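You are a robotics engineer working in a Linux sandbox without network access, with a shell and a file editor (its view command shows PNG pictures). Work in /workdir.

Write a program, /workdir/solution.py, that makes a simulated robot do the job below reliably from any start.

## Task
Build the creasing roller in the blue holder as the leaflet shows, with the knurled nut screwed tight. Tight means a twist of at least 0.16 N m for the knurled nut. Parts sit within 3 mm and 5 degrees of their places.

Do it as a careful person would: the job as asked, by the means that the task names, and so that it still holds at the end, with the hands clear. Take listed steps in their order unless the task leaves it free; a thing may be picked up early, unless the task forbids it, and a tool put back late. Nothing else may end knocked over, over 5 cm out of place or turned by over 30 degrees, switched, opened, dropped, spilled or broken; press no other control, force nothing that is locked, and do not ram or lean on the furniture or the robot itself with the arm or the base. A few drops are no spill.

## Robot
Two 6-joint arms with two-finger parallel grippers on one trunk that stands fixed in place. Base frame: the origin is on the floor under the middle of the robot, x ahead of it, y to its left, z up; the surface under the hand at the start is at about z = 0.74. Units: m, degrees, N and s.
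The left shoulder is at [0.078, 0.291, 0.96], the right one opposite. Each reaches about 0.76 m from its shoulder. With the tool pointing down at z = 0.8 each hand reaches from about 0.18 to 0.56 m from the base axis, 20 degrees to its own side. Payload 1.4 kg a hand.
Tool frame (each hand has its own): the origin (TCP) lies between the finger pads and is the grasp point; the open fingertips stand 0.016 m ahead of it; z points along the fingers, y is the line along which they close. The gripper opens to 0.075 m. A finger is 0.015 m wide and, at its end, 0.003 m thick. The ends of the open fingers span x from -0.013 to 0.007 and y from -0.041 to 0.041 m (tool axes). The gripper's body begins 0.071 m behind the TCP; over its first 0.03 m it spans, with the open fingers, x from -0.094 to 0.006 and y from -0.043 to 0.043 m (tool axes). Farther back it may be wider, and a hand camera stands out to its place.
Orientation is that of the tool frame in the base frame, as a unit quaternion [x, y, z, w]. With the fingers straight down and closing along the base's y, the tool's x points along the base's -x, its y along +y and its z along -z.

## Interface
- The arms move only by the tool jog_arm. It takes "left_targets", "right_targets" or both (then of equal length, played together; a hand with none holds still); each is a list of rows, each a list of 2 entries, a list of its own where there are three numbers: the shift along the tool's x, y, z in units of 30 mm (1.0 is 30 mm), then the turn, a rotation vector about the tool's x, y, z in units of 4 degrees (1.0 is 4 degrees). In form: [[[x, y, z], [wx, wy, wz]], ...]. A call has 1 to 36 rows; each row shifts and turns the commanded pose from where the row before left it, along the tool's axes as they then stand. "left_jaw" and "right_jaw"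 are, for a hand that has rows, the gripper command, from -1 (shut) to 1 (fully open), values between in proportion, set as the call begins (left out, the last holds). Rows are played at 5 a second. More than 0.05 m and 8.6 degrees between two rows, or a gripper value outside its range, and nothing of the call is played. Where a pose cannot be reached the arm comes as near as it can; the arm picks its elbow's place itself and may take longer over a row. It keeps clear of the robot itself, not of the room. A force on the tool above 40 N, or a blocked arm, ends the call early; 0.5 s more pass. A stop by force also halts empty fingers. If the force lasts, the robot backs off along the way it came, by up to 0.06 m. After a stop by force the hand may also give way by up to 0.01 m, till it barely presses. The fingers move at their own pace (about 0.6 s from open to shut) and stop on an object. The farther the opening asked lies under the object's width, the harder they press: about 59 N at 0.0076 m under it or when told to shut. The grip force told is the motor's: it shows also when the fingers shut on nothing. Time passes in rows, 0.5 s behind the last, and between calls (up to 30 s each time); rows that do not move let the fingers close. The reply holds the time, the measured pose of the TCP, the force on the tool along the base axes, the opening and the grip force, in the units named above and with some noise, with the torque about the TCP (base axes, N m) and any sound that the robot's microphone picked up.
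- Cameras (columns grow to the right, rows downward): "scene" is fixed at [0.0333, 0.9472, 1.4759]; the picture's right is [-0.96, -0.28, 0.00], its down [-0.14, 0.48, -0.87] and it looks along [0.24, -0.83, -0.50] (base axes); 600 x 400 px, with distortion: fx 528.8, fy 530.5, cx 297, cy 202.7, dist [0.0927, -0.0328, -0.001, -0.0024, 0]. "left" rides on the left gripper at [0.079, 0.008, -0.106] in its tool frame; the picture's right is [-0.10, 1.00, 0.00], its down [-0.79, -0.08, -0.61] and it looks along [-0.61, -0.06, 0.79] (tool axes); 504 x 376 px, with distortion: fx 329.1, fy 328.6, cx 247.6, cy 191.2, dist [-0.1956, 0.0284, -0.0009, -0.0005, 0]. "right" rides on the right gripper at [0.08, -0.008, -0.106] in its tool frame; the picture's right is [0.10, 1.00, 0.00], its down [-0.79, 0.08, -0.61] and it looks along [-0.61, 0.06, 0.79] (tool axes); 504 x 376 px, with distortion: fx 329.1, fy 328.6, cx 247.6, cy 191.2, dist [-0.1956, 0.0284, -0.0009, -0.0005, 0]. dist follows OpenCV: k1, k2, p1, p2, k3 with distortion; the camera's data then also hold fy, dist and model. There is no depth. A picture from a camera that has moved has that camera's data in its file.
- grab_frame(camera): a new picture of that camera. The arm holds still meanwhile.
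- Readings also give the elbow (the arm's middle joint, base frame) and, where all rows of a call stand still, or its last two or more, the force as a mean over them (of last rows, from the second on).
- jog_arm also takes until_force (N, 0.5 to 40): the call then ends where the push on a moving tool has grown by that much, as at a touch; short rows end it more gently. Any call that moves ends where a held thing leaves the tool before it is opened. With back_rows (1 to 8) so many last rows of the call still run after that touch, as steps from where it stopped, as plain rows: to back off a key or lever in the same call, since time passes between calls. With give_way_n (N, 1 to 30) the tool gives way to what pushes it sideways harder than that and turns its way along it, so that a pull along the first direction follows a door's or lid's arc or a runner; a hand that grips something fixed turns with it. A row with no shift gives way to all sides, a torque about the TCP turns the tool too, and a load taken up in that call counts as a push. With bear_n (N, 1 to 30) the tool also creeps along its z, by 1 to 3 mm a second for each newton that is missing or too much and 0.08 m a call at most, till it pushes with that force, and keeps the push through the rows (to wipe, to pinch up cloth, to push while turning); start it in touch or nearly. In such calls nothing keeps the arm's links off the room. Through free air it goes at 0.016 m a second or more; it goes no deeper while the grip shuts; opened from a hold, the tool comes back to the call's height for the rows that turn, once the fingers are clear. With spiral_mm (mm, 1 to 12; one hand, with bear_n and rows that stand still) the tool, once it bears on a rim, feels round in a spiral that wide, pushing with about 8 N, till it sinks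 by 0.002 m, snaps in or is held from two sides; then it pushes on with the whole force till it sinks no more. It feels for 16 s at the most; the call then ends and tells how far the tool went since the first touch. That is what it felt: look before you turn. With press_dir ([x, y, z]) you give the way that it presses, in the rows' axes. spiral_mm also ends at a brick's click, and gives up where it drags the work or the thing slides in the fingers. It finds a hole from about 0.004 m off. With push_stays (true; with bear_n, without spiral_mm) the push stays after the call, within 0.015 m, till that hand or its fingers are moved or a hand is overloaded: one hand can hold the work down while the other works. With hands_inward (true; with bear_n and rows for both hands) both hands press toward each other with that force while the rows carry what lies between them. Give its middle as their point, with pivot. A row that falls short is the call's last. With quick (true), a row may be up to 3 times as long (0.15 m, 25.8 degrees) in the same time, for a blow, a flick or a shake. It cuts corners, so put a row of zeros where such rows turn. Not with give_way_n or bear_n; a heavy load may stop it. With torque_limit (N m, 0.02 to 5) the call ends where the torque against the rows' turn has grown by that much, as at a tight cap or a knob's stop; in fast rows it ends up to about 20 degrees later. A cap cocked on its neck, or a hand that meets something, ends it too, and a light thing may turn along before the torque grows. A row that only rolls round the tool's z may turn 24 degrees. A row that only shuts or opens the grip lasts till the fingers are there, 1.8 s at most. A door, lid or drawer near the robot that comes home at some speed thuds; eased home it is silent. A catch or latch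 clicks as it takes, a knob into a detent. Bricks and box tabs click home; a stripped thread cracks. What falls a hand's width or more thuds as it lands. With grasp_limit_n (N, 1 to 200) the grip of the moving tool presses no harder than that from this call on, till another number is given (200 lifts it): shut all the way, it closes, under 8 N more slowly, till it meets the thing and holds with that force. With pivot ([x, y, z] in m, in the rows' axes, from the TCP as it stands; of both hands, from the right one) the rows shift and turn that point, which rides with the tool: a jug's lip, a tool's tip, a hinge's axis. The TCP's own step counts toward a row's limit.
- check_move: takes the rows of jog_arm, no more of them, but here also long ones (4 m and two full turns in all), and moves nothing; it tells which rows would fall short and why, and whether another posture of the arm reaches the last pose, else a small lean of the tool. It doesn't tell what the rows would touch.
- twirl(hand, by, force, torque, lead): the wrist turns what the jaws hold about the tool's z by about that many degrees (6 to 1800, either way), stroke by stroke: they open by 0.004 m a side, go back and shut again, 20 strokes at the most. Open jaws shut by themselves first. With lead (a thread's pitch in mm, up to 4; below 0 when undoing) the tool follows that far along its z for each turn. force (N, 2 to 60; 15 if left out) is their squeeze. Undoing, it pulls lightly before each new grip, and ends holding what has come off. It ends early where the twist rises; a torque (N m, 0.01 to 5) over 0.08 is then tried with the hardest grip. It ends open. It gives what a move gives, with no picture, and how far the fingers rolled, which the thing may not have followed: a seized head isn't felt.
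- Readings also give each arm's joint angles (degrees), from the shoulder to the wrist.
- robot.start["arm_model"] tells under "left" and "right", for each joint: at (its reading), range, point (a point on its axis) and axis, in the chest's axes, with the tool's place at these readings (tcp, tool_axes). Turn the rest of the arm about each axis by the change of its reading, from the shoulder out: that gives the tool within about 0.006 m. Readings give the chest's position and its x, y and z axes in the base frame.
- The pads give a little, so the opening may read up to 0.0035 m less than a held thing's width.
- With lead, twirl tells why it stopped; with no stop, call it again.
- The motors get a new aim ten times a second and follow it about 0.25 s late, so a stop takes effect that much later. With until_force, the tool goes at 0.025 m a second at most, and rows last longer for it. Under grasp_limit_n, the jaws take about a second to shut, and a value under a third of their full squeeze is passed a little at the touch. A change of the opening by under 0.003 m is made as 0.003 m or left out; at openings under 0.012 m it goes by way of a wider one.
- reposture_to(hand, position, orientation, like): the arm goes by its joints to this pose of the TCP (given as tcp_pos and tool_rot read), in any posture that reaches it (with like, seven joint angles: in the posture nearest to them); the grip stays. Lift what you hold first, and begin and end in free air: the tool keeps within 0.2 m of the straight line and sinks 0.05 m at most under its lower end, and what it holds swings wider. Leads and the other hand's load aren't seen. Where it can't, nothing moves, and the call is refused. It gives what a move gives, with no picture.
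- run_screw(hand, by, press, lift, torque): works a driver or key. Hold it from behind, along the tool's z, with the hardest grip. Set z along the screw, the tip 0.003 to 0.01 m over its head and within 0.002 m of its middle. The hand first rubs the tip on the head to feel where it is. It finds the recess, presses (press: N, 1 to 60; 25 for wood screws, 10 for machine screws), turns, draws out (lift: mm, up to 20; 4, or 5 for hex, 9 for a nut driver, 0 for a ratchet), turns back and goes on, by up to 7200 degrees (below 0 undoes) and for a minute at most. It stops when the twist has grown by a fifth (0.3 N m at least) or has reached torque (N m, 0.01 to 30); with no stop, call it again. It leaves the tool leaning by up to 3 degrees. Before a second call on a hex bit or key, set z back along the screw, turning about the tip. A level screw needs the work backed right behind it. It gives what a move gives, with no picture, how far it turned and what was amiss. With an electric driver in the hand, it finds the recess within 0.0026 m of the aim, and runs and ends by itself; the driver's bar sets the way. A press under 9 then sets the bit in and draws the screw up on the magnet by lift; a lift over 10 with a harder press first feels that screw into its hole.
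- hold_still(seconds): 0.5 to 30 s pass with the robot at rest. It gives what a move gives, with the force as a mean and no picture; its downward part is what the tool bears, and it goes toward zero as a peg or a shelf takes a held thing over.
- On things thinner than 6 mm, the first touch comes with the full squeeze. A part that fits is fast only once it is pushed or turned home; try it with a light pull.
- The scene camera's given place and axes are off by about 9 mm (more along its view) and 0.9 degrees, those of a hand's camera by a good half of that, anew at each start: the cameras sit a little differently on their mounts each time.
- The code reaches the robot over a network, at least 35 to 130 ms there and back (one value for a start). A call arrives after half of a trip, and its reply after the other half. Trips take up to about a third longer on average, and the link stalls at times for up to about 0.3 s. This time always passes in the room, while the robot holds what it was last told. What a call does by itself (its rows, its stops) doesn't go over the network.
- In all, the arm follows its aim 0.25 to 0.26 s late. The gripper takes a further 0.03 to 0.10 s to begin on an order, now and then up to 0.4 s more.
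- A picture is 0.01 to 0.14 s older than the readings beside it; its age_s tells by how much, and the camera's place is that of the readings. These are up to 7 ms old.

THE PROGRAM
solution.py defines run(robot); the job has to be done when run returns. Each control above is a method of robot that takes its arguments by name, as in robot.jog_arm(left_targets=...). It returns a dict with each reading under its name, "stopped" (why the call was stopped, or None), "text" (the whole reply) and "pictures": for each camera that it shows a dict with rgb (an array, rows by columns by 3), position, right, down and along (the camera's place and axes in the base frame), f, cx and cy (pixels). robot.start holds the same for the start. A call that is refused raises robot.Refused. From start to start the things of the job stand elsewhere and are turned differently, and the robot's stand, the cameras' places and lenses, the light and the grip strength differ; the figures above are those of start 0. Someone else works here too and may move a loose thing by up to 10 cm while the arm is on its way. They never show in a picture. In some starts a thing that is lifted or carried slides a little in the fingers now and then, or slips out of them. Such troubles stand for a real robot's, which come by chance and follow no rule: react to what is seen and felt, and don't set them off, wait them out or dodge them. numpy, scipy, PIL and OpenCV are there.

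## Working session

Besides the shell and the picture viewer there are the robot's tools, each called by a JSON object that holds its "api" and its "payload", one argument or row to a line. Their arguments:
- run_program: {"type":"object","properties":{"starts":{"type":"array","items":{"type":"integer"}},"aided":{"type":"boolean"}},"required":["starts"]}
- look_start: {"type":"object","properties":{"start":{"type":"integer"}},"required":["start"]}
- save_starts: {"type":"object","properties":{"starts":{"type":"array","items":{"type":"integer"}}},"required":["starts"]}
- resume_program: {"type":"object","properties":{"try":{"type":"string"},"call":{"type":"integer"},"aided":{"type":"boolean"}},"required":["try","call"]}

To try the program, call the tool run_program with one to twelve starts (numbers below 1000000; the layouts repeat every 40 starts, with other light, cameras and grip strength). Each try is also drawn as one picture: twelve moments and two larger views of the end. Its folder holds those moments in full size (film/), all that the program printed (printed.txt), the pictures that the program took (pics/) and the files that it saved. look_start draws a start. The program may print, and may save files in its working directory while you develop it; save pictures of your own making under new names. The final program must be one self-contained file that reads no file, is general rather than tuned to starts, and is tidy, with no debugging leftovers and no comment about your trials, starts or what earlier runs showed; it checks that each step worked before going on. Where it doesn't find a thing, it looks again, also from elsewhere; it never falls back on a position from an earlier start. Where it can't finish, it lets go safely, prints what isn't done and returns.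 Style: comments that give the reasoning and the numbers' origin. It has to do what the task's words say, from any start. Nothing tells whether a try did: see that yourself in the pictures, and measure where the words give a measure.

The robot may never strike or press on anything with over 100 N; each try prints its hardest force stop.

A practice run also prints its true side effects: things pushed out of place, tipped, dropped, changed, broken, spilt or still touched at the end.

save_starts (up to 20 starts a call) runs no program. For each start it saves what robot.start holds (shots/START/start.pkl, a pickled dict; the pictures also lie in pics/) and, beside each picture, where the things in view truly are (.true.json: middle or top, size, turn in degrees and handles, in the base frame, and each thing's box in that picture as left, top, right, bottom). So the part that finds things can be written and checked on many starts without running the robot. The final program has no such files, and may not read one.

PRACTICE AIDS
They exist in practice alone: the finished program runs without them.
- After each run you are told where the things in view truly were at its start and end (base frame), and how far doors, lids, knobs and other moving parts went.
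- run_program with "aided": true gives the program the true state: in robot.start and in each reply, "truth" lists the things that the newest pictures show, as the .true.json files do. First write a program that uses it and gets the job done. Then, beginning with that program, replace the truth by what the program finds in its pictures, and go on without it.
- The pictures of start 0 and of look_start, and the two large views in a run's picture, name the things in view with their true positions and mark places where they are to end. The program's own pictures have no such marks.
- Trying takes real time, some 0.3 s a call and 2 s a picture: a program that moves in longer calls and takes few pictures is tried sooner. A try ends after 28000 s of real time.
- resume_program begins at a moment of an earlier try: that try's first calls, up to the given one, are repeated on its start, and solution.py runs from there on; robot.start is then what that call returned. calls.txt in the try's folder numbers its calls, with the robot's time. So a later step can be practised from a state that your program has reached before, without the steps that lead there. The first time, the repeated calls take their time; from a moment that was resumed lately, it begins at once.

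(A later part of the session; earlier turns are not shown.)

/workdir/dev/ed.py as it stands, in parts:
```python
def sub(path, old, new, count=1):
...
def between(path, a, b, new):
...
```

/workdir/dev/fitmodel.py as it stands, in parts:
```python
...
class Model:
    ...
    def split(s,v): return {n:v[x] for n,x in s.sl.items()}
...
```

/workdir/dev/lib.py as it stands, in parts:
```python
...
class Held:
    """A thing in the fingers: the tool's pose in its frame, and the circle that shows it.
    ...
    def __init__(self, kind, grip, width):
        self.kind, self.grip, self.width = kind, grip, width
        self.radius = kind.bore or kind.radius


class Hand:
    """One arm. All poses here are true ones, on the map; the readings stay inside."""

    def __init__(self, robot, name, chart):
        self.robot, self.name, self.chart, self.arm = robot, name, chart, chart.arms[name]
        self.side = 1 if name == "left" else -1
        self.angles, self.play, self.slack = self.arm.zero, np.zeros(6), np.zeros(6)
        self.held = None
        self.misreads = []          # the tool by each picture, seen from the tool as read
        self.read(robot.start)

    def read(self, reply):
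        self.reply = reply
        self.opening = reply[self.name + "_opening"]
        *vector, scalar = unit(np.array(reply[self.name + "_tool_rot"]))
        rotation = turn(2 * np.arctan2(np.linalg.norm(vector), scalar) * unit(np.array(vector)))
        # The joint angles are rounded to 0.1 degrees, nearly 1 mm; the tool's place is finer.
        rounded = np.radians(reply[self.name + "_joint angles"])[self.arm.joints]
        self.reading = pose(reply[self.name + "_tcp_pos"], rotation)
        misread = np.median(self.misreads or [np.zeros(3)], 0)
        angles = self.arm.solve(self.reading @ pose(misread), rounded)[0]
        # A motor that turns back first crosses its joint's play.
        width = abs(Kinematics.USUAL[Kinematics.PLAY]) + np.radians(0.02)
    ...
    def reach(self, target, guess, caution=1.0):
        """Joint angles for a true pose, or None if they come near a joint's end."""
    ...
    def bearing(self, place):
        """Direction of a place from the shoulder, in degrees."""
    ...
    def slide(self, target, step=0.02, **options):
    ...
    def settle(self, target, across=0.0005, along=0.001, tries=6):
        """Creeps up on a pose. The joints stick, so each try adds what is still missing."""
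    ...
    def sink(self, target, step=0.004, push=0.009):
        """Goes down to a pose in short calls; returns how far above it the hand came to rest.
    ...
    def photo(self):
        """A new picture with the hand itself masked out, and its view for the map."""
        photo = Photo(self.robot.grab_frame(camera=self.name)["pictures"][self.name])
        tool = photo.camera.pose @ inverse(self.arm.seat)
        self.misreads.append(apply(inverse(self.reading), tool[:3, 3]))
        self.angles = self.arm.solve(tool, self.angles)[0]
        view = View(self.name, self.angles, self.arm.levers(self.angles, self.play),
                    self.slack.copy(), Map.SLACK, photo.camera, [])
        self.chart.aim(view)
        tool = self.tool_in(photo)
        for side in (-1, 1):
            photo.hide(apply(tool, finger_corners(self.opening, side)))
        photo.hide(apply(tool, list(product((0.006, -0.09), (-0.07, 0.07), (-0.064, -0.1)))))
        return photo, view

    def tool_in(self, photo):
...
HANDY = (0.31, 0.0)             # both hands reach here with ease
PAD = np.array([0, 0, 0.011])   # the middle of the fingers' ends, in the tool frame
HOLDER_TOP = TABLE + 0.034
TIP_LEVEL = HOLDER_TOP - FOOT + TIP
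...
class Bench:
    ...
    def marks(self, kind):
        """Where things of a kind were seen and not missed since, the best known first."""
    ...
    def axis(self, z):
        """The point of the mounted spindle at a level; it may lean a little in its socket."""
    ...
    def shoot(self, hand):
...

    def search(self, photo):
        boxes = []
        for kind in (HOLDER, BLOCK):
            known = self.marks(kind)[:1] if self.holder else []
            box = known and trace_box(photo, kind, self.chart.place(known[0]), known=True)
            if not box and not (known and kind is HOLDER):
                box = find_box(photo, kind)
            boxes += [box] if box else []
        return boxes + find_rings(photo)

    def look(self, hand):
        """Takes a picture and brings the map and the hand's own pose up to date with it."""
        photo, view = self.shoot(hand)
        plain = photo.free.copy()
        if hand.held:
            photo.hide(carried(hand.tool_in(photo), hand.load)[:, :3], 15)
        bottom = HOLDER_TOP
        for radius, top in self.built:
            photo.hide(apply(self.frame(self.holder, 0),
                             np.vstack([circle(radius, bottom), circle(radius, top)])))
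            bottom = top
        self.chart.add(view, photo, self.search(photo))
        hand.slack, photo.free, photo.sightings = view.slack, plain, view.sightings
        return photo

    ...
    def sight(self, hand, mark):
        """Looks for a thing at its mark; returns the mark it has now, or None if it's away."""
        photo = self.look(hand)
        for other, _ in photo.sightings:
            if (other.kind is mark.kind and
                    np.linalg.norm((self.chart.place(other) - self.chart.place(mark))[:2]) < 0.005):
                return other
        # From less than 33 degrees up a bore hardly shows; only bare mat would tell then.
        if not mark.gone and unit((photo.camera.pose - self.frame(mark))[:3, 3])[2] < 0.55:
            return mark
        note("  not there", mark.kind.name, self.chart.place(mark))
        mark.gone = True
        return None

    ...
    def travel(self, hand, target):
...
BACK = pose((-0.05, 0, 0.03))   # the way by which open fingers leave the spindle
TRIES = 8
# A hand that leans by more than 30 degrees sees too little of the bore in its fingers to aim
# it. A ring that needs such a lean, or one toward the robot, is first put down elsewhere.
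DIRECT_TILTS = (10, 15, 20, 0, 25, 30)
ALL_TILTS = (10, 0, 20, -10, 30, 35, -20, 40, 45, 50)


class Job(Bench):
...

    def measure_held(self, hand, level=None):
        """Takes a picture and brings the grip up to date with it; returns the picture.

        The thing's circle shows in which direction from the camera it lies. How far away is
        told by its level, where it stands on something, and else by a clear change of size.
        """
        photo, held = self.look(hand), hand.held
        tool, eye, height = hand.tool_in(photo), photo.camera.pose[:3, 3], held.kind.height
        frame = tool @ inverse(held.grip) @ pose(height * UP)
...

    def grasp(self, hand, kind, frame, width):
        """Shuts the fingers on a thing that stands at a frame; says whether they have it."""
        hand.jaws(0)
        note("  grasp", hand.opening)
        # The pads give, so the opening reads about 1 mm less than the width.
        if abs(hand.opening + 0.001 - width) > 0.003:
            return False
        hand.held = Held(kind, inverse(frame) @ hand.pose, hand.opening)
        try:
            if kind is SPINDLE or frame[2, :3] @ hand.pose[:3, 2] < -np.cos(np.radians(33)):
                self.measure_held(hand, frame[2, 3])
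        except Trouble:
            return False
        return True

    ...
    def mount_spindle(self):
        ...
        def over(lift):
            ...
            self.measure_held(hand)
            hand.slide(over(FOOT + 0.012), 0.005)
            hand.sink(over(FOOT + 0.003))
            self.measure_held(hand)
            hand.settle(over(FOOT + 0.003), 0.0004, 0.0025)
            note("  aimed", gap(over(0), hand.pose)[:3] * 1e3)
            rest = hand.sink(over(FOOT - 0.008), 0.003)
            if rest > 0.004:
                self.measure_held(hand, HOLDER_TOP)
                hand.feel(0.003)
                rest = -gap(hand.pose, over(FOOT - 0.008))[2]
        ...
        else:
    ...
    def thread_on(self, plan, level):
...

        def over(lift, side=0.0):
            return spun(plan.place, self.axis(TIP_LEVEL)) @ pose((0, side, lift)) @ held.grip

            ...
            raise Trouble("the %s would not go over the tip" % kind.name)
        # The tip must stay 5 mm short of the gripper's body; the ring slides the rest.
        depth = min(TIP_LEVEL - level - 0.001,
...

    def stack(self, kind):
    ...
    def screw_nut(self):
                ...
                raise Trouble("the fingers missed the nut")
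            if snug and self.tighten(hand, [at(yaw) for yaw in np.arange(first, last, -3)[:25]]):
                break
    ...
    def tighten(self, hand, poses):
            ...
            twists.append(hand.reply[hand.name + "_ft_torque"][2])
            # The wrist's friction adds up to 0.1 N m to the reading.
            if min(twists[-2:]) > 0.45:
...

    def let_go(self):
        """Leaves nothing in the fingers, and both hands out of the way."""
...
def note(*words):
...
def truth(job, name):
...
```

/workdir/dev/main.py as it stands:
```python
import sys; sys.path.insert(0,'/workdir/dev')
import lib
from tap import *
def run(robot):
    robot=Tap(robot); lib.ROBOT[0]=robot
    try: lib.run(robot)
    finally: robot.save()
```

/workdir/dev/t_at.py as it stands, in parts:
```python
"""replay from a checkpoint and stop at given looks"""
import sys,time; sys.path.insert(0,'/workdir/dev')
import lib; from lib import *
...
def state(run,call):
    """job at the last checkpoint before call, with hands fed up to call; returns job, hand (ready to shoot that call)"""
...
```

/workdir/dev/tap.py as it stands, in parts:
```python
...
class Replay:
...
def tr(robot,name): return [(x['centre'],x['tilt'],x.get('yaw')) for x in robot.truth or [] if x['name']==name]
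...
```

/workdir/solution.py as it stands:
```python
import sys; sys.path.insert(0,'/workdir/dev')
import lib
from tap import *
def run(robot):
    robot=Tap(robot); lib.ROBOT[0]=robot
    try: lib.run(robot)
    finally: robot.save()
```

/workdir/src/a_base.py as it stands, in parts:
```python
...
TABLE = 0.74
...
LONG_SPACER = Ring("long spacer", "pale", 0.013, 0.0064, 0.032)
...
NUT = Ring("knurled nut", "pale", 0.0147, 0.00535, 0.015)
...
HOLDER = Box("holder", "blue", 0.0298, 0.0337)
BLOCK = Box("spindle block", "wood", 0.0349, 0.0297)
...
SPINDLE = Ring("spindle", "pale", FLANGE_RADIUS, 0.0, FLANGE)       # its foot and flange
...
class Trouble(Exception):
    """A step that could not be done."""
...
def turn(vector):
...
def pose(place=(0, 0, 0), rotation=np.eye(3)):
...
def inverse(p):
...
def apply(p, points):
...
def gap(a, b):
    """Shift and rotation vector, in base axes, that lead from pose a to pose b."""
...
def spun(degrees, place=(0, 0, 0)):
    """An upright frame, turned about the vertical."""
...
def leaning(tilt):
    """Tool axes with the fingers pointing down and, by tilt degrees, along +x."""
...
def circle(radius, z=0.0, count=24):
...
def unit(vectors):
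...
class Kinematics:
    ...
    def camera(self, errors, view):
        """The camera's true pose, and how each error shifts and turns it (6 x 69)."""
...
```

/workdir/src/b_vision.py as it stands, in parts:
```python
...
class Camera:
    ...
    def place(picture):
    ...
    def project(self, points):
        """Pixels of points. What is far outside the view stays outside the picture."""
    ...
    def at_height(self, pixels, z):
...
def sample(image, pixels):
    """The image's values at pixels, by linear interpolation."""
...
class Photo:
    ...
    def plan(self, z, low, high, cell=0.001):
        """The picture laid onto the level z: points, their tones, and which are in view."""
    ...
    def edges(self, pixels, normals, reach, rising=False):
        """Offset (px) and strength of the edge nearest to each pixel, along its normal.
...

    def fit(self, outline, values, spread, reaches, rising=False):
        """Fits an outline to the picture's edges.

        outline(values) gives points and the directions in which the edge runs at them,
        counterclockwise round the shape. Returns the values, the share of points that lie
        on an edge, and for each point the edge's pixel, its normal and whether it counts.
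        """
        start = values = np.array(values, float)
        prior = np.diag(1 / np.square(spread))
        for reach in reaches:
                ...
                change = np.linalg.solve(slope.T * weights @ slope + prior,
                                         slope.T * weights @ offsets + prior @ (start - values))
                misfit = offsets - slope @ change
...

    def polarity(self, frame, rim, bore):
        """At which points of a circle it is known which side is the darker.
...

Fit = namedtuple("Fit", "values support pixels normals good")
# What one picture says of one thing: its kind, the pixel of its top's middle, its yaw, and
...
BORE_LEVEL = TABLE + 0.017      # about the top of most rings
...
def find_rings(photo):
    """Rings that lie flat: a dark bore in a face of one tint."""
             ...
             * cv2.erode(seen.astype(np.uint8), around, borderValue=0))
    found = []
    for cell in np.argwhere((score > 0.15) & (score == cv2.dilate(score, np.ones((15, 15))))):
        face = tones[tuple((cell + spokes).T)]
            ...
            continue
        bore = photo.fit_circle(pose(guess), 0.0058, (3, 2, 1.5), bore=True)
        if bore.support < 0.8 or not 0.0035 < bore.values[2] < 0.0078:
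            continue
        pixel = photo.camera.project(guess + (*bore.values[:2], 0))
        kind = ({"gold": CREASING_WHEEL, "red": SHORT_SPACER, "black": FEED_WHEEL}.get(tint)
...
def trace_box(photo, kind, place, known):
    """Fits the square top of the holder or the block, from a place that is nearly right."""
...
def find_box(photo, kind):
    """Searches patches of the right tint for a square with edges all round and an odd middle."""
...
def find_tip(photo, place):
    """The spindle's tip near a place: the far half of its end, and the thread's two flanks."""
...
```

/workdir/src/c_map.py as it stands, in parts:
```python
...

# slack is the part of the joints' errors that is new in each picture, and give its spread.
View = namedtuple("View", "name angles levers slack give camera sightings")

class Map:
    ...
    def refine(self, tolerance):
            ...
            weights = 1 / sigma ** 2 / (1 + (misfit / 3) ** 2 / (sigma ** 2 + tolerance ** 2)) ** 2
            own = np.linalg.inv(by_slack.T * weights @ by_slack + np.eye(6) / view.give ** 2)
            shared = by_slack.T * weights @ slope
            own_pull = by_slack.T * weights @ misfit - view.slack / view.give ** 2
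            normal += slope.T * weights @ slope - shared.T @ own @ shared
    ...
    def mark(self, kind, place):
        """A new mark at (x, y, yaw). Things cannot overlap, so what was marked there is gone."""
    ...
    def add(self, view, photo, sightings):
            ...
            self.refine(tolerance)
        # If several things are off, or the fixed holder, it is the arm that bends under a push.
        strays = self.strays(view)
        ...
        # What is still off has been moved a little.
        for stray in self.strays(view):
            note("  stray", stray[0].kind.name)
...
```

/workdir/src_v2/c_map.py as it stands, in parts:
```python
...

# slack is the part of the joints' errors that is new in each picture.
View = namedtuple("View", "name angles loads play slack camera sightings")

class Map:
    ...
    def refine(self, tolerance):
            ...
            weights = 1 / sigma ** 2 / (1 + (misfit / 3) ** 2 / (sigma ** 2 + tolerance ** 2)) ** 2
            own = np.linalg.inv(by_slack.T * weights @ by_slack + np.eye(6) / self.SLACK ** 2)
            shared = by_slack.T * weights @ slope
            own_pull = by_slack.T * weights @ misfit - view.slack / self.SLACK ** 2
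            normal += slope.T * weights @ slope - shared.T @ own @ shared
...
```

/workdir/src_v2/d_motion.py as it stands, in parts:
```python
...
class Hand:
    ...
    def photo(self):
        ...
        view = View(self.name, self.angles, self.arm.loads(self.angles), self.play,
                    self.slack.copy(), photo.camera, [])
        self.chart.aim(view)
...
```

View /workdir/v/a.png

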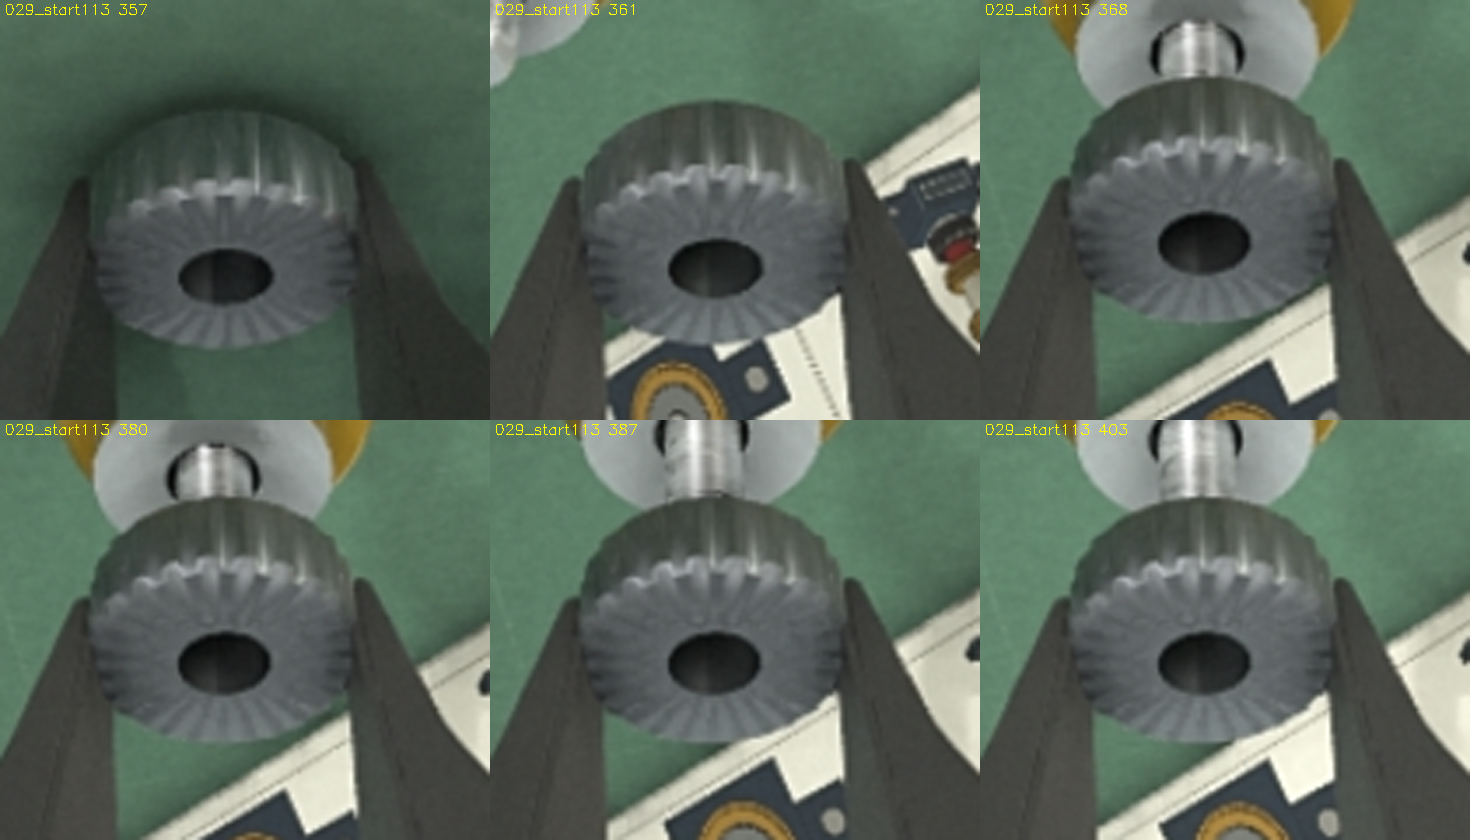

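```bash
cd /workdir; cat > /tmp/e4.py <<'E'
import sys; sys.path.insert(0,'/workdir/dev')
from ed import *
sub('c_map.py','''# slack is the part of the joints' errors that is new in each picture, and give its spread.
View = namedtuple("View", "name angles levers slack give camera sightings")''','''# slack is the part of the joints' errors that is new in each picture.
View = namedtuple("View", "name angles levers slack camera sightings")''')
sub('c_map.py','np.eye(6) / view.give ** 2','np.eye(6) / self.SLACK ** 2')
sub('c_map.py','view.slack / view.give ** 2','view.slack / self.SLACK ** 2')
sub('d_motion.py','self.slack.copy(), Map.SLACK, photo.camera, [])','self.slack.copy(), photo.camera, [])')
between('c_map.py','        # If several things are off','        for stray in','''        # What won't fit its mark has been moved a little, unless it is the fixed holder.
''')
between('e_job.py','    def search(self','    def look(','''    def search(self, photo):
        boxes = []
        # Under the roller, too little of the holder shows to go by.
        for kind in (BLOCK,) if self.built else (HOLDER, BLOCK):
            known = self.marks(kind)[:1] if self.holder else []
            box = known and trace_box(photo, kind, self.chart.place(known[0]), known=True)
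            if not box and not (known and kind is HOLDER):
                box = find_box(photo, kind)
            boxes += [box] if box else []
        return boxes + find_rings(photo)

''')
sub('e_job.py','''        if not mark.gone and unit((photo.camera.pose - self.frame(mark))[:3, 3])[2] < 0.55:''','''        top = self.frame(mark, TABLE + mark.kind.height)
        if not mark.gone and unit((photo.camera.pose - top)[:3, 3])[2] < 0.55:''')
sub('b_vision.py','''        bore = photo.fit_circle(pose(guess), 0.0058, (3, 2, 1.5), bore=True)
        if bore.support < 0.8 or not 0.0035 < bore.values[2] < 0.0078:
            continue
''','''        # From close by, the tall spacer's bore looks much larger than the others.
        bore = max((photo.fit_circle(pose(guess), radius, (3, 2, 1.5), bore=True)
                    for radius in (0.0058, largest)), key=lambda fit: fit.support)
        if bore.support < 0.8 or not 0.0035 < bore.values[2] < 1.15 * largest:
            continue
''')
sub('b_vision.py','''    found = []
    for cell in np.argwhere((score''','''    found, eye = [], photo.camera.pose[2, 3]
    largest = LONG_SPACER.bore * (eye - BORE_LEVEL) / (eye - TABLE - LONG_SPACER.height)
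    for cell in np.argwhere((score''')
sub('b_vision.py','''    def fit(self, outline, values, spread, reaches, rising=False):
        """Fits an outline to the picture's edges.

        outline(values) gives points and the directions in which the edge runs at them,
        counterclockwise round the shape. Returns the values, the share of points that lie
        on an edge, and for each point the edge's pixel, its normal and whether it counts.
        """
        start = values = np.array(values, float)
''','''    def fit(self, outline, usual, spread, reaches, rising=False, guess=None):
        """Fits an outline to the picture's edges, within ever fewer pixels of reach.

        outline(values) gives points and the directions in which the edge runs at them,
        counterclockwise round the shape. Returns the values, the share of points that lie
        on an edge, and for each point the edge's pixel, its normal and whether it counts.
        """
        values = np.array(usual if guess is None else guess, float)
''')
sub('b_vision.py','prior @ (start - values))','prior @ (usual - values))')
between('b_vision.py','    def polarity','Fit = namedtuple','''    def polarity(self, frame, count, bore):
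        """At which points of a circle it is known which side is the darker.

        A bore is darker than its ring all round. A disc is brighter than its own wall, which
        shows on the near side; what lies beyond its far side may be either.
        """
        return bore | (circle(1.0, count=count) @ apply(inverse(frame), self.camera.pose[:3, 3]) > 0)

    def fit_circle(self, frame_of, bore, usual, spread, guess=None, reaches=(4, 2.5, 1.5)):
        """A bore or a disc round the z axis of frame_of(values); the last value is its radius."""
        rim = circle(1.0, count=40)
        along = np.cross(UP, rim) * (1 if bore else -1)

        def outline(values):
            frame = frame_of(values)
            return apply(frame, values[-1] * rim), along @ frame[:3, :3].T

        return self.fit(outline, usual, spread, reaches,
                        self.polarity(frame_of(usual), 40, bore), guess)

    def fit_flat_circle(self, frame, bore, radius, reaches=(4, 2.5, 1.5)):
        """The same in a frame's x-y plane; the values are x, y and the radius."""
        return self.fit_circle(lambda v: frame @ pose((v[0], v[1], 0)), bore, (0, 0, radius),
                               (0.005, 0.005, 0.003), reaches=reaches)

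    def find_circle(self, frame, bore, radius, reach):
        """The same for a circle that may lie as far as reach from the frame's origin."""
        grid = np.arange(-reach, reach + 1e-4, 0.0005)
        shifts = np.stack(np.meshgrid(grid, grid, [0]), -1).reshape(-1, 1, 3)
        inner, outer = (sample(self.tones, self.camera.project(apply(frame, shifts + circle(r))))
                        for r in (radius - 0.001, radius + 0.001))
        step = np.where(self.polarity(frame, 24, bore), (inner - outer)[..., 2] * (-1 if bore else 1),
                        np.linalg.norm(inner - outer, axis=2))
        score = np.tanh(step / 0.15).mean(1) - 0.1 * np.linalg.norm(shifts[:, 0], axis=1) / reach
        shift = shifts[np.argmax(score), 0]
        fit = self.fit_flat_circle(frame @ pose(shift), bore, radius)
        return fit._replace(values=fit.values + shift)


''')
sub('b_vision.py','photo.fit_circle(pose(guess), radius, (3, 2, 1.5), bore=True)','photo.fit_flat_circle(pose(guess), True, radius, (3, 2, 1.5))')
sub('d_motion.py','''        self.radius = kind.bore or kind.radius
''','''        self.radius = kind.bore or kind.radius

    def measure(self, photo, tool, standing):
        """Brings the grip up to date with a picture; says whether the circle shows as it should."""
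        frame, top = tool @ inverse(self.grip), pose(self.kind.height * UP)
        bore, pad = self.kind is not SPINDLE, apply(self.grip, PAD)

        def slid(v):
            return pose(pad + v[:3], turn((0, v[3], 0))) @ pose(-pad)

        fit = photo.find_circle(frame @ top, bore, self.radius, 0.012)
        values = np.array([*fit.values[:2], 0, 0, fit.values[2]])
        if not standing and np.linalg.norm(values[:2]) > 0.0005:
            # A picture hardly tells a slide down from one toward the camera, but weight makes
            # a thing slide down, by some millimetres, and swing by some degrees on the pads.
            fit = photo.fit_circle(lambda v: frame @ slid(v) @ top, bore, (0, 0, 0, 0, self.radius),
                                   (0.0006, 0.0006, 0.003, 0.06, 0.007 * self.radius), values,
                                   (4, 4, 2.5, 1.5))
            values = fit.values
        self.last = values * (1e3, 1e3, 1e3, 57.3, 1e3), fit.support  # DEV
        if fit.support < 0.65 or abs(values[4] / self.radius - 1) > 0.15:
            return False
        self.grip, self.radius = inverse(slid(values)) @ self.grip, values[4]
        return True
''')
sub('e_job.py','''PAD = np.array([0, 0, 0.011])   # the middle of the fingers' ends, in the tool frame
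''','')
sub('a_base.py','''UP = np''','''PAD = np.array([0, 0, 0.011])   # the middle of the fingers' ends, in the tool frame
UP = np''')
between('f_steps.py','    def measure_held','    def grasp','''    def measure_held(self, hand, standing=False):
        """Takes a picture and brings the grip up to date with it; returns the picture."""
        photo, held = self.look(hand), hand.held
        seen = held.measure(photo, hand.tool_in(photo), standing)
        note("  held", *held.last, "at", (hand.pose @ inverse(held.grip))[:3, 3] * 1e3, truth(self, held.kind.name))
        if not seen:
            raise Trouble("the %s sits badly in the fingers" % held.kind.name)
        return photo

''')
sub('f_steps.py','self.measure_held(hand, frame[2, 3])','self.measure_held(hand, standing=True)')
sub('f_steps.py','''                self.measure_held(hand, HOLDER_TOP)
''','')
between('f_steps.py','''        def over(lift, side=0.0):''','''        # The tip must stay''','''        def over(lift, x=0.0, y=0.0):
            return spun(plan.place, self.axis(TIP_LEVEL)) @ pose((x, y, lift)) @ held.grip

        self.travel(hand, over(0.022, y=kind.radius + 0.018))
        for attempt, aim in enumerate(AIMS):
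            if attempt % 3 == 0:
                # From beside it, one picture shows both the ring and the tip.
                hand.slide(over(0.022, y=kind.radius + 0.018), 0.01)
                tip = find_tip(self.measure_held(hand), self.axis(TIP_LEVEL))
                if tip is not None:
                    self.tip_shift += tip - self.axis(TIP_LEVEL)
                note("  tip", tip is not None, self.tip_shift * 1e3, self.axis(TIP_LEVEL) * 1e3, truth(self, "spindle"))
                hand.slide(over(0.022), 0.01)
            hand.slide(over(0.013, *aim), 0.005)
            hand.sink(over(0.005, *aim))
            self.measure_held(hand)
            hand.settle(over(0.003, *aim), 0.0005, 0.0015)
            note("  aimed", gap(over(0), hand.pose)[:3] * 1e3)
            if hand.sink(over(-0.009, *aim), 0.003) < 0.004:
                break
            note("  on the tip")
            hand.slide(over(0.022), 0.005)
        else:
            raise Trouble("the %s would not go over the tip" % kind.name)
''')
sub('f_steps.py','''TRIES = 8
''','''TRIES = 8
# The nut's bore catches the tip from 1.4 mm off. If that fails twice, the aim is varied,
# most along the camera's view (x), where it is least sure.
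AIMS = 0.0016 * np.array([(0, 0), (0, 0), (1, 0), (-1, 0), (0, 0), (0, 1), (0, -1), (2, 0), (-2, 0),
                          (0, 0), (1, 1), (-1, -1), (1, -1), (-1, 1), (0, 0)])
''')
between('f_steps.py','''            # The wrist's friction adds''','''    def let_go''','''            if twists[-1] > 0.42:
                break
        note("  twists", twists)
        # The wrist's friction adds up to 0.1 N m to the reading.
        return len(twists) > 1 and np.mean(twists[-2:]) > 0.16 + 0.1

''')
sub('f_steps.py','np.arange(first, last, -3)[:25]','np.arange(first, last, -2)[:36]')
E
python /tmp/e4.py; bash dev/build.sh; cat > dev/final.py <<'E'
"""lib.py without the dev notes -> /workdir/dev/final_solution.py"""
import ast,glob,re
src=''.join(open(f).read() for f in sorted(glob.glob('/workdir/src/[a-y]_*.py')))
tree=ast.parse(src); drop=set()
def dev(n):
    if isinstance(n,ast.Expr) and isinstance(n.value,ast.Call) and getattr(n.value.func,'id','') in('note','mark_step'): return True
    return isinstance(n,ast.If) and not n.orelse and all(map(dev,n.body))
for n in ast.walk(tree):
    if dev(n): drop|=set(range(n.lineno,n.end_lineno+1))
out=''.join(l for i,l in enumerate(src.splitlines(True),1) if i not in drop and not l.rstrip().endswith('# DEV'))
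assert not re.search(r'\bnote\(|\btruth\(|DEV',out); ast.parse(out)
open('/workdir/dev/final_solution.py','w').write(out); print(out.count('\n'),'lines; longest',max(map(len,out.split('\n'))))
E
python dev/final.py
cat > /tmp/d2.py <<'E'
import sys; sys.path.insert(0,'/workdir/dev')
from t_at import *
run='029_start113'
J,h,rgb=state(run,357); frame=spun(h.bearing((0.5865,0.2966))-0,(0.5865,0.2966,TABLE)); T=h.pose; frame[:3,:3]=T[:3,:3]@leaning(15).T
held=Held(NUT,inverse(frame)@T,0.029)
for c in (357,361,368,380,387,403):
    J,h,rgb=state(run,c); p,v=J.shoot(h); ok=held.measure(p,h.tool_in(p),c==357); F=h.tool_in(p)@inverse(held.grip); print(c,ok,*held.last,apply(F,(0,0,0.0075))*1e3,np.degrees(np.arccos(F[2,2])).round(1),tr(Replay(run),'x'),[(t['centre'],t['tilt']) for t in h.robot.all[c][2]['truth'] if t['name']==NUT.name])
J,h,rgb=state('029_start103',199); p,v=J.shoot(h); print([(s.kind.name,p.camera.at_height(s.middle,TABLE+s.kind.height)) for s in find_rings(p)])
E
cd /tmp; python d2.py
```

```text
1748 lines; longest 104Traceback (most recent call last):
  File "/tmp/d2.py", line 4, in <module>
    J,h,rgb=state(run,357); frame=spun(h.bearing((0.5865,0.2966))-0,(0.5865,0.2966,TABLE)); T=h.pose; frame[:3,:3]=T[:3,:3]@leaning(15).T
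            ~~~~~^^^^^^^^^
  File "/workdir/dev/t_at.py", line 10, in state
    cp=checkpoints(run); tag=max(t for t,c in cp.items() if c<call); r=Replay(run); J=restore(r,run,tag); r.log=r.all[:call]
                                                                                      ~~~~~~~^^^^^^^^^^^
  File "/workdir/dev/tap.py", line 51, in restore
    J=pickle.load(open(f'/workdir/runs/{run}/job_{tag}.pkl','rb')); J.robot=robot
TypeError: View.__new__() takes 7 positional arguments but 8 were given
```

```bash
cd /tmp; sed -i '2a lib.View=namedtuple("View","name angles levers slack give camera sightings",defaults=[None]); import lib as _l\ndef _photo(self,_p=Hand.photo):\n    V=lib.View; lib.View=namedtuple("View","name angles levers slack camera sightings"); r=_p(self); lib.View=V; return r\nHand.photo=_photo' d2.py; python d2.py
```

```text
357 True [-0.89  0.29  0.    0.    5.44] 1.0 [585.81 297.24 747.24] 0.2 [] [([0.588, 0.293, 0.748], 0)]
361 True [-0.05  0.02 -0.93 -2.33  5.44] 1.0 [404.69  77.89 934.51] 2.1 [] [([0.405, 0.076, 0.935], 3)]
368 True [ 0.08 -0.02 -3.51 -3.01  5.43] 1.0 [386.06  52.33 909.88] 4.9 [] [([0.387, 0.051, 0.911], 4)]
380 True [0.   0.   0.   0.   5.42] 1.0 [385.47  52.97 910.62] 4.1 [] [([0.386, 0.052, 0.912], 3)]
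387 True [ 0.   -0.01  0.    0.    5.42] 1.0 [388.04  50.72 915.  ] 5.5 [] [([0.389, 0.049, 0.916], 5)]
403 True [-0.01 -0.    0.    0.    5.41] 1.0 [386.75  51.41 915.6 ] 5.4 [] [([0.387, 0.05, 0.917], 4)]
[('long spacer', array([ 0.6 , -0.03,  0.77]))]
```

```bash
cd /workdir; cp dev/final_solution.py solution.py
```

```text
(no output)
```

{"api": "run_program", "payload": {
  "starts": [120,121]
}}

```text
start 120: the program ran to its end; ended at 744 s after 448 calls; force stops 0; side effects: none; picture: runs/030_start120/film.png
truly, at the start (base frame, m): steel spindle middle [0.365, 0.178, 0.824], turned -103.0 degrees; feed wheel middle [0.446, -0.068, 0.749], turned -84.0 degrees; short spacer middle [0.515, -0.024, 0.748], turned -60.0 degrees; creasing wheel middle [0.454, 0.062, 0.747], turned 110.0 degrees; long spacer middle [0.244, 0.026, 0.756], turned -7.0 degrees; creasing wheel middle [0.317, -0.152, 0.747], turned 25.0 degrees; steel collar middle [0.368, -0.247, 0.746], turned -170.0 degrees; knurled nut middle [0.547, 0.125, 0.747], turned -5.0 degrees; spindle block middle [0.365, 0.178, 0.755], turned -103.0 degrees; gusset envelope right flap middle [0.349, 0.381, 0.741], turned to -0.0 degrees (shut 90.0, open 0.0); gusset envelope right gusset middle [0.349, 0.41, 0.741], turned to -0.0 degrees (shut 90.0, open 0.0); gusset envelope bottom gusset middle [0.281, 0.5, 0.741], turned to 0.0 degrees (shut 90.0, open 0.0); gusset envelope middle [0.349, 0.5, 0.741], turned -90.0 degrees; gusset envelope bottom flap middle [0.233, 0.5, 0.741], turned to 0.0 degrees (shut 90.0, open 0.0); gusset envelope top gusset middle [0.419, 0.5, 0.741], turned to 0.0 degrees (shut 90.0, open 0.0); gusset envelope top flap middle [0.454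, 0.5, 0.741], turned to 0.0 degrees (shut 90.0, open 0.0)
truly, at the end (base frame, m): steel spindle middle [0.387, 0.0, 0.828], turned -93.0 degrees; feed wheel middle [0.387, 0.0, 0.789], turned -47.0 degrees; short spacer middle [0.387, 0.001, 0.806], turned -53.0 degrees; creasing wheel middle [0.387, 0.001, 0.821], turned 80.0 degrees; long spacer middle [0.387, 0.0, 0.844], turned -46.0 degrees; creasing wheel middle [0.387, 0.0, 0.867], turned 32.0 degrees; steel collar middle [0.387, 0.0, 0.88], turned -142.0 degrees; knurled nut middle [0.387, 0.0, 0.894], turned -32.0 degrees; gusset envelope right flap middle [0.349, 0.381, 0.741], turned to -0.0 degrees (shut 90.0, open 0.0); gusset envelope right gusset middle [0.349, 0.41, 0.741], turned to -0.0 degrees (shut 90.0, open 0.0); gusset envelope middle [0.349, 0.5, 0.741], turned -90.0 degrees; gusset envelope top gusset middle [0.419, 0.5, 0.741], turned to 0.0 degrees (shut 90.0, open 0.0); spindle block middle [0.363, 0.178, 0.755], turned -103.0 degrees; gusset envelope left gusset middle [0.349, 0.59, 0.741], turned to -0.0 degrees (shut 90.0, open 0.0); gusset envelope top flap middle [0.454, 0.5, 0.741], turned to 0.0 degrees (shut 90.0, open 0.0); gusset envelope left flap middle [0.349, 0.619, 0.741], turned to -0.0 degrees (shut 90.0, open 0.0)
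truly, parts that move: gusset envelope right flap turns from 90 (shut) to 0 (open) degrees: -0 at the start, -0 to -0 on the way, -0 at the end; gusset envelope right gusset turns from 90 (shut) to 0 (open) degrees: -0 at the start, -0 to -0 on the way, -0 at the end; gusset envelope bottom gusset turns from 90 (shut) to 0 (open) degrees: 0 at the start, 0 to 0 on the way, 0 at the end; gusset envelope bottom flap turns from 90 (shut) to 0 (open) degrees: 0 at the start, 0 to 0 on the way, 0 at the end; gusset envelope top gusset turns from 90 (shut) to 0 (open) degrees: 0 at the start, 0 to 0 on the way, 0 at the end; gusset envelope top flap turns from 90 (shut) to 0 (open) degrees: 0 at the start, 0 to 0 on the way, 0 at the end; gusset envelope tab turns from 90 (shut) to 0 (open) degrees: 0 at the start, 0 to 0 on the way, 0 at the end; gusset envelope left gusset turns from 90 (shut) to 0 (open) degrees: -0 at the start, -0 to -0 on the way, -0 at the end
The creasing roller is built and its nut is tight.

start 121: the program ran to its end; ended at 833 s after 499 calls; force stops 0; side effects: none; picture: runs/030_start121/film.png
truly, at the start (base frame, m): steel spindle middle [0.402, 0.168, 0.824], turned -86.0 degrees; feed wheel middle [0.506, 0.25, 0.749], turned 68.0 degrees; short spacer middle [0.546, -0.07, 0.748], turned -156.0 degrees; creasing wheel middle [0.416, -0.106, 0.747], turned -75.0 degrees; long spacer middle [0.536, 0.094, 0.756], turned 58.0 degrees; creasing wheel middle [0.645, -0.024, 0.747], turned -140.0 degrees; steel collar middle [0.456, 0.082, 0.746], turned -6.0 degrees; knurled nut middle [0.401, 0.09, 0.747], turned -148.0 degrees; spindle block middle [0.402, 0.168, 0.755], turned -86.0 degrees; gusset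 envelope right flap middle [0.449, 0.381, 0.741], turned to -0.0 degrees (shut 90.0, open 0.0); gusset envelope right gusset middle [0.449, 0.41, 0.741], turned to -0.0 degrees (shut 90.0, open 0.0); gusset envelope bottom flap middle [0.333, 0.5, 0.741], turned to 0.0 degrees (shut 90.0, open 0.0); gusset envelope bottom gusset middle [0.381, 0.5, 0.741], turned to 0.0 degrees (shut 90.0, open 0.0)
truly, at the end (base frame, m): steel spindle middle [0.487, 0.0, 0.828], turned -93.0 degrees; feed wheel middle [0.487, 0.0, 0.789], turned 35.0 degrees; short spacer middle [0.487, 0.0, 0.806], turned -164.0 degrees; creasing wheel middle [0.487, 0.0, 0.821], turned -69.0 degrees; long spacer middle [0.487, 0.0, 0.844], turned 31.0 degrees; creasing wheel middle [0.487, 0.0, 0.867], turned -157.0 degrees; steel collar middle [0.487, 0.0, 0.88], turned -112.0 degrees; knurled nut middle [0.487, 0.0, 0.894], turned -125.0 degrees; gusset envelope bottom flap middle [0.333, 0.5, 0.741], turned to 0.0 degrees (shut 90.0, open 0.0); gusset envelope bottom gusset middle [0.381, 0.5, 0.741], turned to 0.0 degrees (shut 90.0, open 0.0); gusset envelope right flap middle [0.449, 0.381, 0.741], turned to -0.0 degrees (shut 90.0, open 0.0); gusset envelope right gusset middle [0.449, 0.41, 0.741], turned to -0.0 degrees (shut 90.0, open 0.0); gusset envelope middle [0.449, 0.5, 0.741], turned -90.0 degrees; spindle block middle [0.396, 0.17, 0.755], turned -86.0 degrees; gusset envelope top gusset middle [0.519, 0.5, 0.741], turned to 0.0 degrees (shut 90.0, open 0.0); gusset envelope top flap middle [0.555, 0.5, 0.741], turned to 0.0 degrees (shut 90.0, open 0.0)
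truly, parts that move: gusset envelope right flap turns from 90 (shut) to 0 (open) degrees: -0 at the start, -0 to -0 on the way, -0 at the end; gusset envelope right gusset turns from 90 (shut) to 0 (open) degrees: -0 at the start, -0 to -0 on the way, -0 at the end; gusset envelope bottom flap turns from 90 (shut) to 0 (open) degrees: 0 at the start, 0 to 0 on the way, 0 at the end; gusset envelope bottom gusset turns from 90 (shut) to 0 (open) degrees: 0 at the start, 0 to 0 on the way, 0 at the end; gusset envelope top gusset turns from 90 (shut) to 0 (open) degrees: 0 at the start, 0 to 0 on the way, 0 at the end; gusset envelope top flap turns from 90 (shut) to 0 (open) degrees: 0 at the start, 0 to 0 on the way, 0 at the end; gusset envelope left gusset turns from 90 (shut) to 0 (open) degrees: -0 at the start, -0 to -0 on the way, -0 at the end; gusset envelope tab turns from 90 (shut) to 0 (open) degrees: 0 at the start, 0 to 0 on the way, 0 at the end
The creasing roller is built and its nut is tight.
```

```bash
cd /workdir; cp dev/main.py solution.py; df -h /workdir | tail -1; du -sh runs/029_start102 runs
```

```text
/dev/vda        252G  3.7G   78G   5% /
98M	runs/029_start102
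1.8G	runs
```

{"api": "run_program", "payload": {
  "starts": [202,203,204,205,206,207,208,209,210,211,212,213],
  "aided": true
}}

```text
start 202: the program ran to its end; ended at 755 s after 447 calls; force stops 0; side effects: none; picture: runs/031_start202/film.png
truly, at the start (base frame, m): steel spindle middle [0.478, 0.198, 0.824], turned -96.0 degrees; feed wheel middle [0.583, 0.308, 0.749], turned 139.0 degrees; short spacer middle [0.52, 0.014, 0.748], turned 72.0 degrees; creasing wheel middle [0.587, 0.036, 0.747], turned 38.0 degrees; long spacer middle [0.364, 0.291, 0.756], turned -38.0 degrees; creasing wheel middle [0.392, 0.112, 0.747], turned -31.0 degrees; steel collar middle [0.514, -0.092, 0.746], turned 49.0 degrees; knurled nut middle [0.582, 0.169, 0.747], turned -149.0 degrees; spindle block middle [0.478, 0.198, 0.755], turned -96.0 degrees; gusset envelope right flap middle [0.449, 0.481, 0.741], turned to -0.0 degrees (shut 90.0, open 0.0); gusset envelope right gusset middle [0.449, 0.51, 0.741], turned to -0.0 degrees (shut 90.0, open 0.0); gusset envelope bottom flap middle [0.333, 0.6, 0.741], turned to 0.0 degrees (shut 90.0, open 0.0); gusset envelope bottom gusset middle [0.381, 0.6, 0.741], turned to 0.0 degrees (shut 90.0, open 0.0)
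truly, at the end (base frame, m): steel spindle middle [0.487, 0.1, 0.828], turned -93.0 degrees; feed wheel middle [0.487, 0.1, 0.789], turned 120.0 degrees; short spacer middle [0.487, 0.1, 0.806], turned 76.0 degrees; creasing wheel middle [0.487, 0.1, 0.821], turned 5.0 degrees; long spacer middle [0.486, 0.1, 0.844], turned -66.0 degrees; creasing wheel middle [0.487, 0.1, 0.867], turned -45.0 degrees; steel collar middle [0.486, 0.1, 0.88], turned 58.0 degrees; knurled nut middle [0.487, 0.1, 0.894], turned -164.0 degrees; gusset envelope right flap middle [0.449, 0.481, 0.741], turned to -0.0 degrees (shut 90.0, open 0.0); gusset envelope right gusset middle [0.449, 0.51, 0.741], turned to -0.0 degrees (shut 90.0, open 0.0); spindle block middle [0.474, 0.199, 0.755], turned -95.0 degrees; gusset envelope middle [0.449, 0.6, 0.741], turned -90.0 degrees; gusset envelope top gusset middle [0.519, 0.6, 0.741], turned to 0.0 degrees (shut 90.0, open 0.0)
truly, parts that move: gusset envelope right flap turns from 90 (shut) to 0 (open) degrees: -0 at the start, -0 to -0 on the way, -0 at the end; gusset envelope right gusset turns from 90 (shut) to 0 (open) degrees: -0 at the start, -0 to -0 on the way, -0 at the end; gusset envelope bottom flap turns from 90 (shut) to 0 (open) degrees: 0 at the start, 0 to 0 on the way, 0 at the end; gusset envelope bottom gusset turns from 90 (shut) to 0 (open) degrees: 0 at the start, 0 to 0 on the way, 0 at the end; gusset envelope top gusset turns from 90 (shut) to 0 (open) degrees: 0 at the start, 0 to 0 on the way, 0 at the end; gusset envelope top flap turns from 90 (shut) to 0 (open) degrees: 0 at the start, 0 to 0 on the way, 0 at the end; gusset envelope left gusset turns from 90 (shut) to 0 (open) degrees: -0 at the start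, -0 to -0 on the way, -0 at the end; gusset envelope tab turns from 90 (shut) to 0 (open) degrees: 0 at the start, 0 to 0 on the way, 0 at the end
The creasing roller is built and its nut is tight.

start 203: the program ran to its end; ended at 729 s after 449 calls; force stops 0; side effects: none; picture: runs/031_start203/film.png
truly, at the start (base frame, m): steel spindle middle [0.403, 0.152, 0.824], turned -75.0 degrees; feed wheel middle [0.39, -0.224, 0.749], turned 51.0 degrees; short spacer middle [0.371, 0.038, 0.748], turned -106.0 degrees; creasing wheel middle [0.447, 0.029, 0.747], turned -32.0 degrees; long spacer middle [0.278, 0.082, 0.756], turned 52.0 degrees; creasing wheel middle [0.244, -0.053, 0.747], turned 65.0 degrees; steel collar middle [0.306, 0.027, 0.746], turned 120.0 degrees; knurled nut middle [0.439, -0.11, 0.747], turned -75.0 degrees; spindle block middle [0.403, 0.152, 0.755], turned -75.0 degrees; gusset envelope right flap middle [0.349, 0.331, 0.741], turned to -0.0 degrees (shut 90.0, open 0.0); gusset envelope right gusset middle [0.349, 0.36, 0.741], turned to -0.0 degrees (shut 90.0, open 0.0); gusset envelope middle [0.349, 0.45, 0.741], turned -90.0 degrees; gusset envelope bottom gusset middle [0.281, 0.45, 0.741], turned to 0.0 degrees (shut 90.0, open 0.0); gusset envelope top gusset middle [0.419, 0.45, 0.741], turned to 0.0 degrees (shut 90.0, open 0.0); gusset envelope bottom flap middle [0.233, 0.45, 0.741], turned to 0.0 degrees (shut 90.0, open 0.0); gusset envelope top flap middle [0.454, 0.45, 0.741], turned to 0.0 degrees (shut 90.0, open 0.0)
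truly, at the end (base frame, m): steel spindle middle [0.387, -0.05, 0.828], turned -93.0 degrees; feed wheel middle [0.387, -0.05, 0.789], turned 73.0 degrees; short spacer middle [0.387, -0.05, 0.806], turned -134.0 degrees; creasing wheel middle [0.387, -0.05, 0.821], turned -24.0 degrees; long spacer middle [0.387, -0.05, 0.844], turned 24.0 degrees; creasing wheel middle [0.387, -0.05, 0.867], turned 16.0 degrees; steel collar middle [0.387, -0.05, 0.88], turned 101.0 degrees; knurled nut middle [0.387, -0.05, 0.894], turned -38.0 degrees; gusset envelope bottom flap middle [0.233, 0.45, 0.741], turned to 0.0 degrees (shut 90.0, open 0.0); gusset envelope bottom gusset middle [0.281, 0.45, 0.741], turned to 0.0 degrees (shut 90.0, open 0.0); gusset envelope right gusset middle [0.349, 0.36, 0.741], turned to -0.0 degrees (shut 90.0, open 0.0); gusset envelope right flap middle [0.349, 0.331, 0.741], turned to -0.0 degrees (shut 90.0, open 0.0); gusset envelope middle [0.349, 0.45, 0.741], turned -90.0 degrees; gusset envelope top gusset middle [0.419, 0.45, 0.741], turned to 0.0 degrees (shut 90.0, open 0.0); gusset envelope left gusset middle [0.349, 0.54, 0.741], turned to -0.0 degrees (shut 90.0, open 0.0); gusset envelope left flap middle [0.349, 0.569, 0.741], turned to -0.0 degrees (shut 90.0, open 0.0)
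truly, parts that move: gusset envelope right flap turns from 90 (shut) to 0 (open) degrees: -0 at the start, -0 to -0 on the way, -0 at the end; gusset envelope right gusset turns from 90 (shut) to 0 (open) degrees: -0 at the start, -0 to -0 on the way, -0 at the end; gusset envelope bottom gusset turns from 90 (shut) to 0 (open) degrees: 0 at the start, 0 to 0 on the way, 0 at the end; gusset envelope top gusset turns from 90 (shut) to 0 (open) degrees: 0 at the start, 0 to 0 on the way, 0 at the end; gusset envelope bottom flap turns from 90 (shut) to 0 (open) degrees: 0 at the start, 0 to 0 on the way, 0 at the end; gusset envelope top flap turns from 90 (shut) to 0 (open) degrees: 0 at the start, 0 to 0 on the way, 0 at the end; gusset envelope tab turns from 90 (shut) to 0 (open) degrees: 0 at the start, 0 to 0 on the way, 0 at the end; gusset envelope left gusset turns from 90 (shut) to 0 (open) degrees: -0 at the start, -0 to -0 on the way, -0 at the end
The creasing roller is built and its nut is tight.

start 204: the program ran to its end; ended at 397 s after 231 calls; force stops 0; side effects: none; picture: runs/031_start204/film.png
truly, at the start (base frame, m): steel spindle middle [0.401, 0.296, 0.824], turned -124.0 degrees; feed wheel middle [0.405, 0.202, 0.749], turned -165.0 degrees; short spacer middle [0.494, -0.12, 0.748], turned -178.0 degrees; creasing wheel middle [0.41, -0.223, 0.747], turned -147.0 degrees; long spacer middle [0.506, 0.065, 0.756], turned -69.0 degrees; creasing wheel middle [0.589, 0.117, 0.747], turned -80.0 degrees; steel collar middle [0.545, -0.035, 0.746], turned 174.0 degrees; knurled nut middle [0.3, 0.133, 0.747], turned -86.0 degrees; spindle block middle [0.401, 0.296, 0.755], turned -124.0 degrees; gusset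 envelope right flap middle [0.399, 0.481, 0.741], turned to -0.0 degrees (shut 90.0, open 0.0); gusset envelope right gusset middle [0.399, 0.51, 0.741], turned to -0.0 degrees (shut 90.0, open 0.0); gusset envelope bottom gusset middle [0.331, 0.6, 0.741], turned to 0.0 degrees (shut 90.0, open 0.0); gusset envelope middle [0.399, 0.6, 0.741], turned -90.0 degrees; gusset envelope bottom flap middle [0.283, 0.6, 0.741], turned to 0.0 degrees (shut 90.0, open 0.0); gusset envelope top gusset middle [0.469, 0.6, 0.741], turned to 0.0 degrees (shut 90.0, open 0.0)
truly, at the end (base frame, m): steel spindle middle [0.437, 0.1, 0.828], turned -180.0 degrees; feed wheel middle [0.437, 0.1, 0.789], turned -128.0 degrees; creasing wheel middle [0.414, -0.227, 0.747], turned -158.0 degrees; long spacer middle [0.311, -0.002, 0.756], turned -122.0 degrees; creasing wheel middle [0.437, 0.1, 0.821], turned -67.0 degrees; steel collar middle [0.545, -0.035, 0.746], turned 174.0 degrees; knurled nut middle [0.3, 0.133, 0.747], turned -86.0 degrees; spindle block middle [0.398, 0.296, 0.755], turned -124.0 degrees; gusset envelope bottom flap middle [0.283, 0.6, 0.741], turned to 0.0 degrees (shut 90.0, open 0.0); gusset envelope bottom gusset middle [0.331, 0.6, 0.741], turned to 0.0 degrees (shut 90.0, open 0.0); gusset envelope middle [0.399, 0.6, 0.741], turned -90.0 degrees; gusset envelope top gusset middle [0.469, 0.6, 0.741], turned to 0.0 degrees (shut 90.0, open 0.0); gusset envelope top flap middle [0.504, 0.6, 0.741], turned to 0.0 degrees (shut 90.0, open 0.0); gusset envelope left gusset middle [0.399, 0.69, 0.741], turned to -0.0 degrees (shut 90.0, open 0.0); gusset envelope left flap middle [0.399, 0.719, 0.741], turned to -0.0 degrees (shut 90.0, open 0.0)
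truly, parts that move: gusset envelope right flap turns from 90 (shut) to 0 (open) degrees: -0 at the start, -0 to -0 on the way, -0 at the end; gusset envelope right gusset turns from 90 (shut) to 0 (open) degrees: -0 at the start, -0 to -0 on the way, -0 at the end; gusset envelope bottom gusset turns from 90 (shut) to 0 (open) degrees: 0 at the start, 0 to 0 on the way, 0 at the end; gusset envelope bottom flap turns from 90 (shut) to 0 (open) degrees: 0 at the start, 0 to 0 on the way, 0 at the end; gusset envelope top gusset turns from 90 (shut) to 0 (open) degrees: 0 at the start, 0 to 0 on the way, 0 at the end; gusset envelope top flap turns from 90 (shut) to 0 (open) degrees: 0 at the start, 0 to 0 on the way, 0 at the end; gusset envelope tab turns from 90 (shut) to 0 (open) degrees: 0 at the start, 0 to 0 on the way, 0 at the end; gusset envelope left gusset turns from 90 (shut) to 0 (open) degrees: -0 at the start, -0 to -0 on the way, -0 at the end
Could not put the long spacer on: the long spacer sits badly in the fingers.
Not done: put the long spacer on; put the creasing wheel on; put the steel collar on; put the knurled nut on; screw the nut tight; take the hands away.

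start 205: the program ran to its end; ended at 760 s after 436 calls; force stops 0; side effects: none; picture: runs/031_start205/film.png
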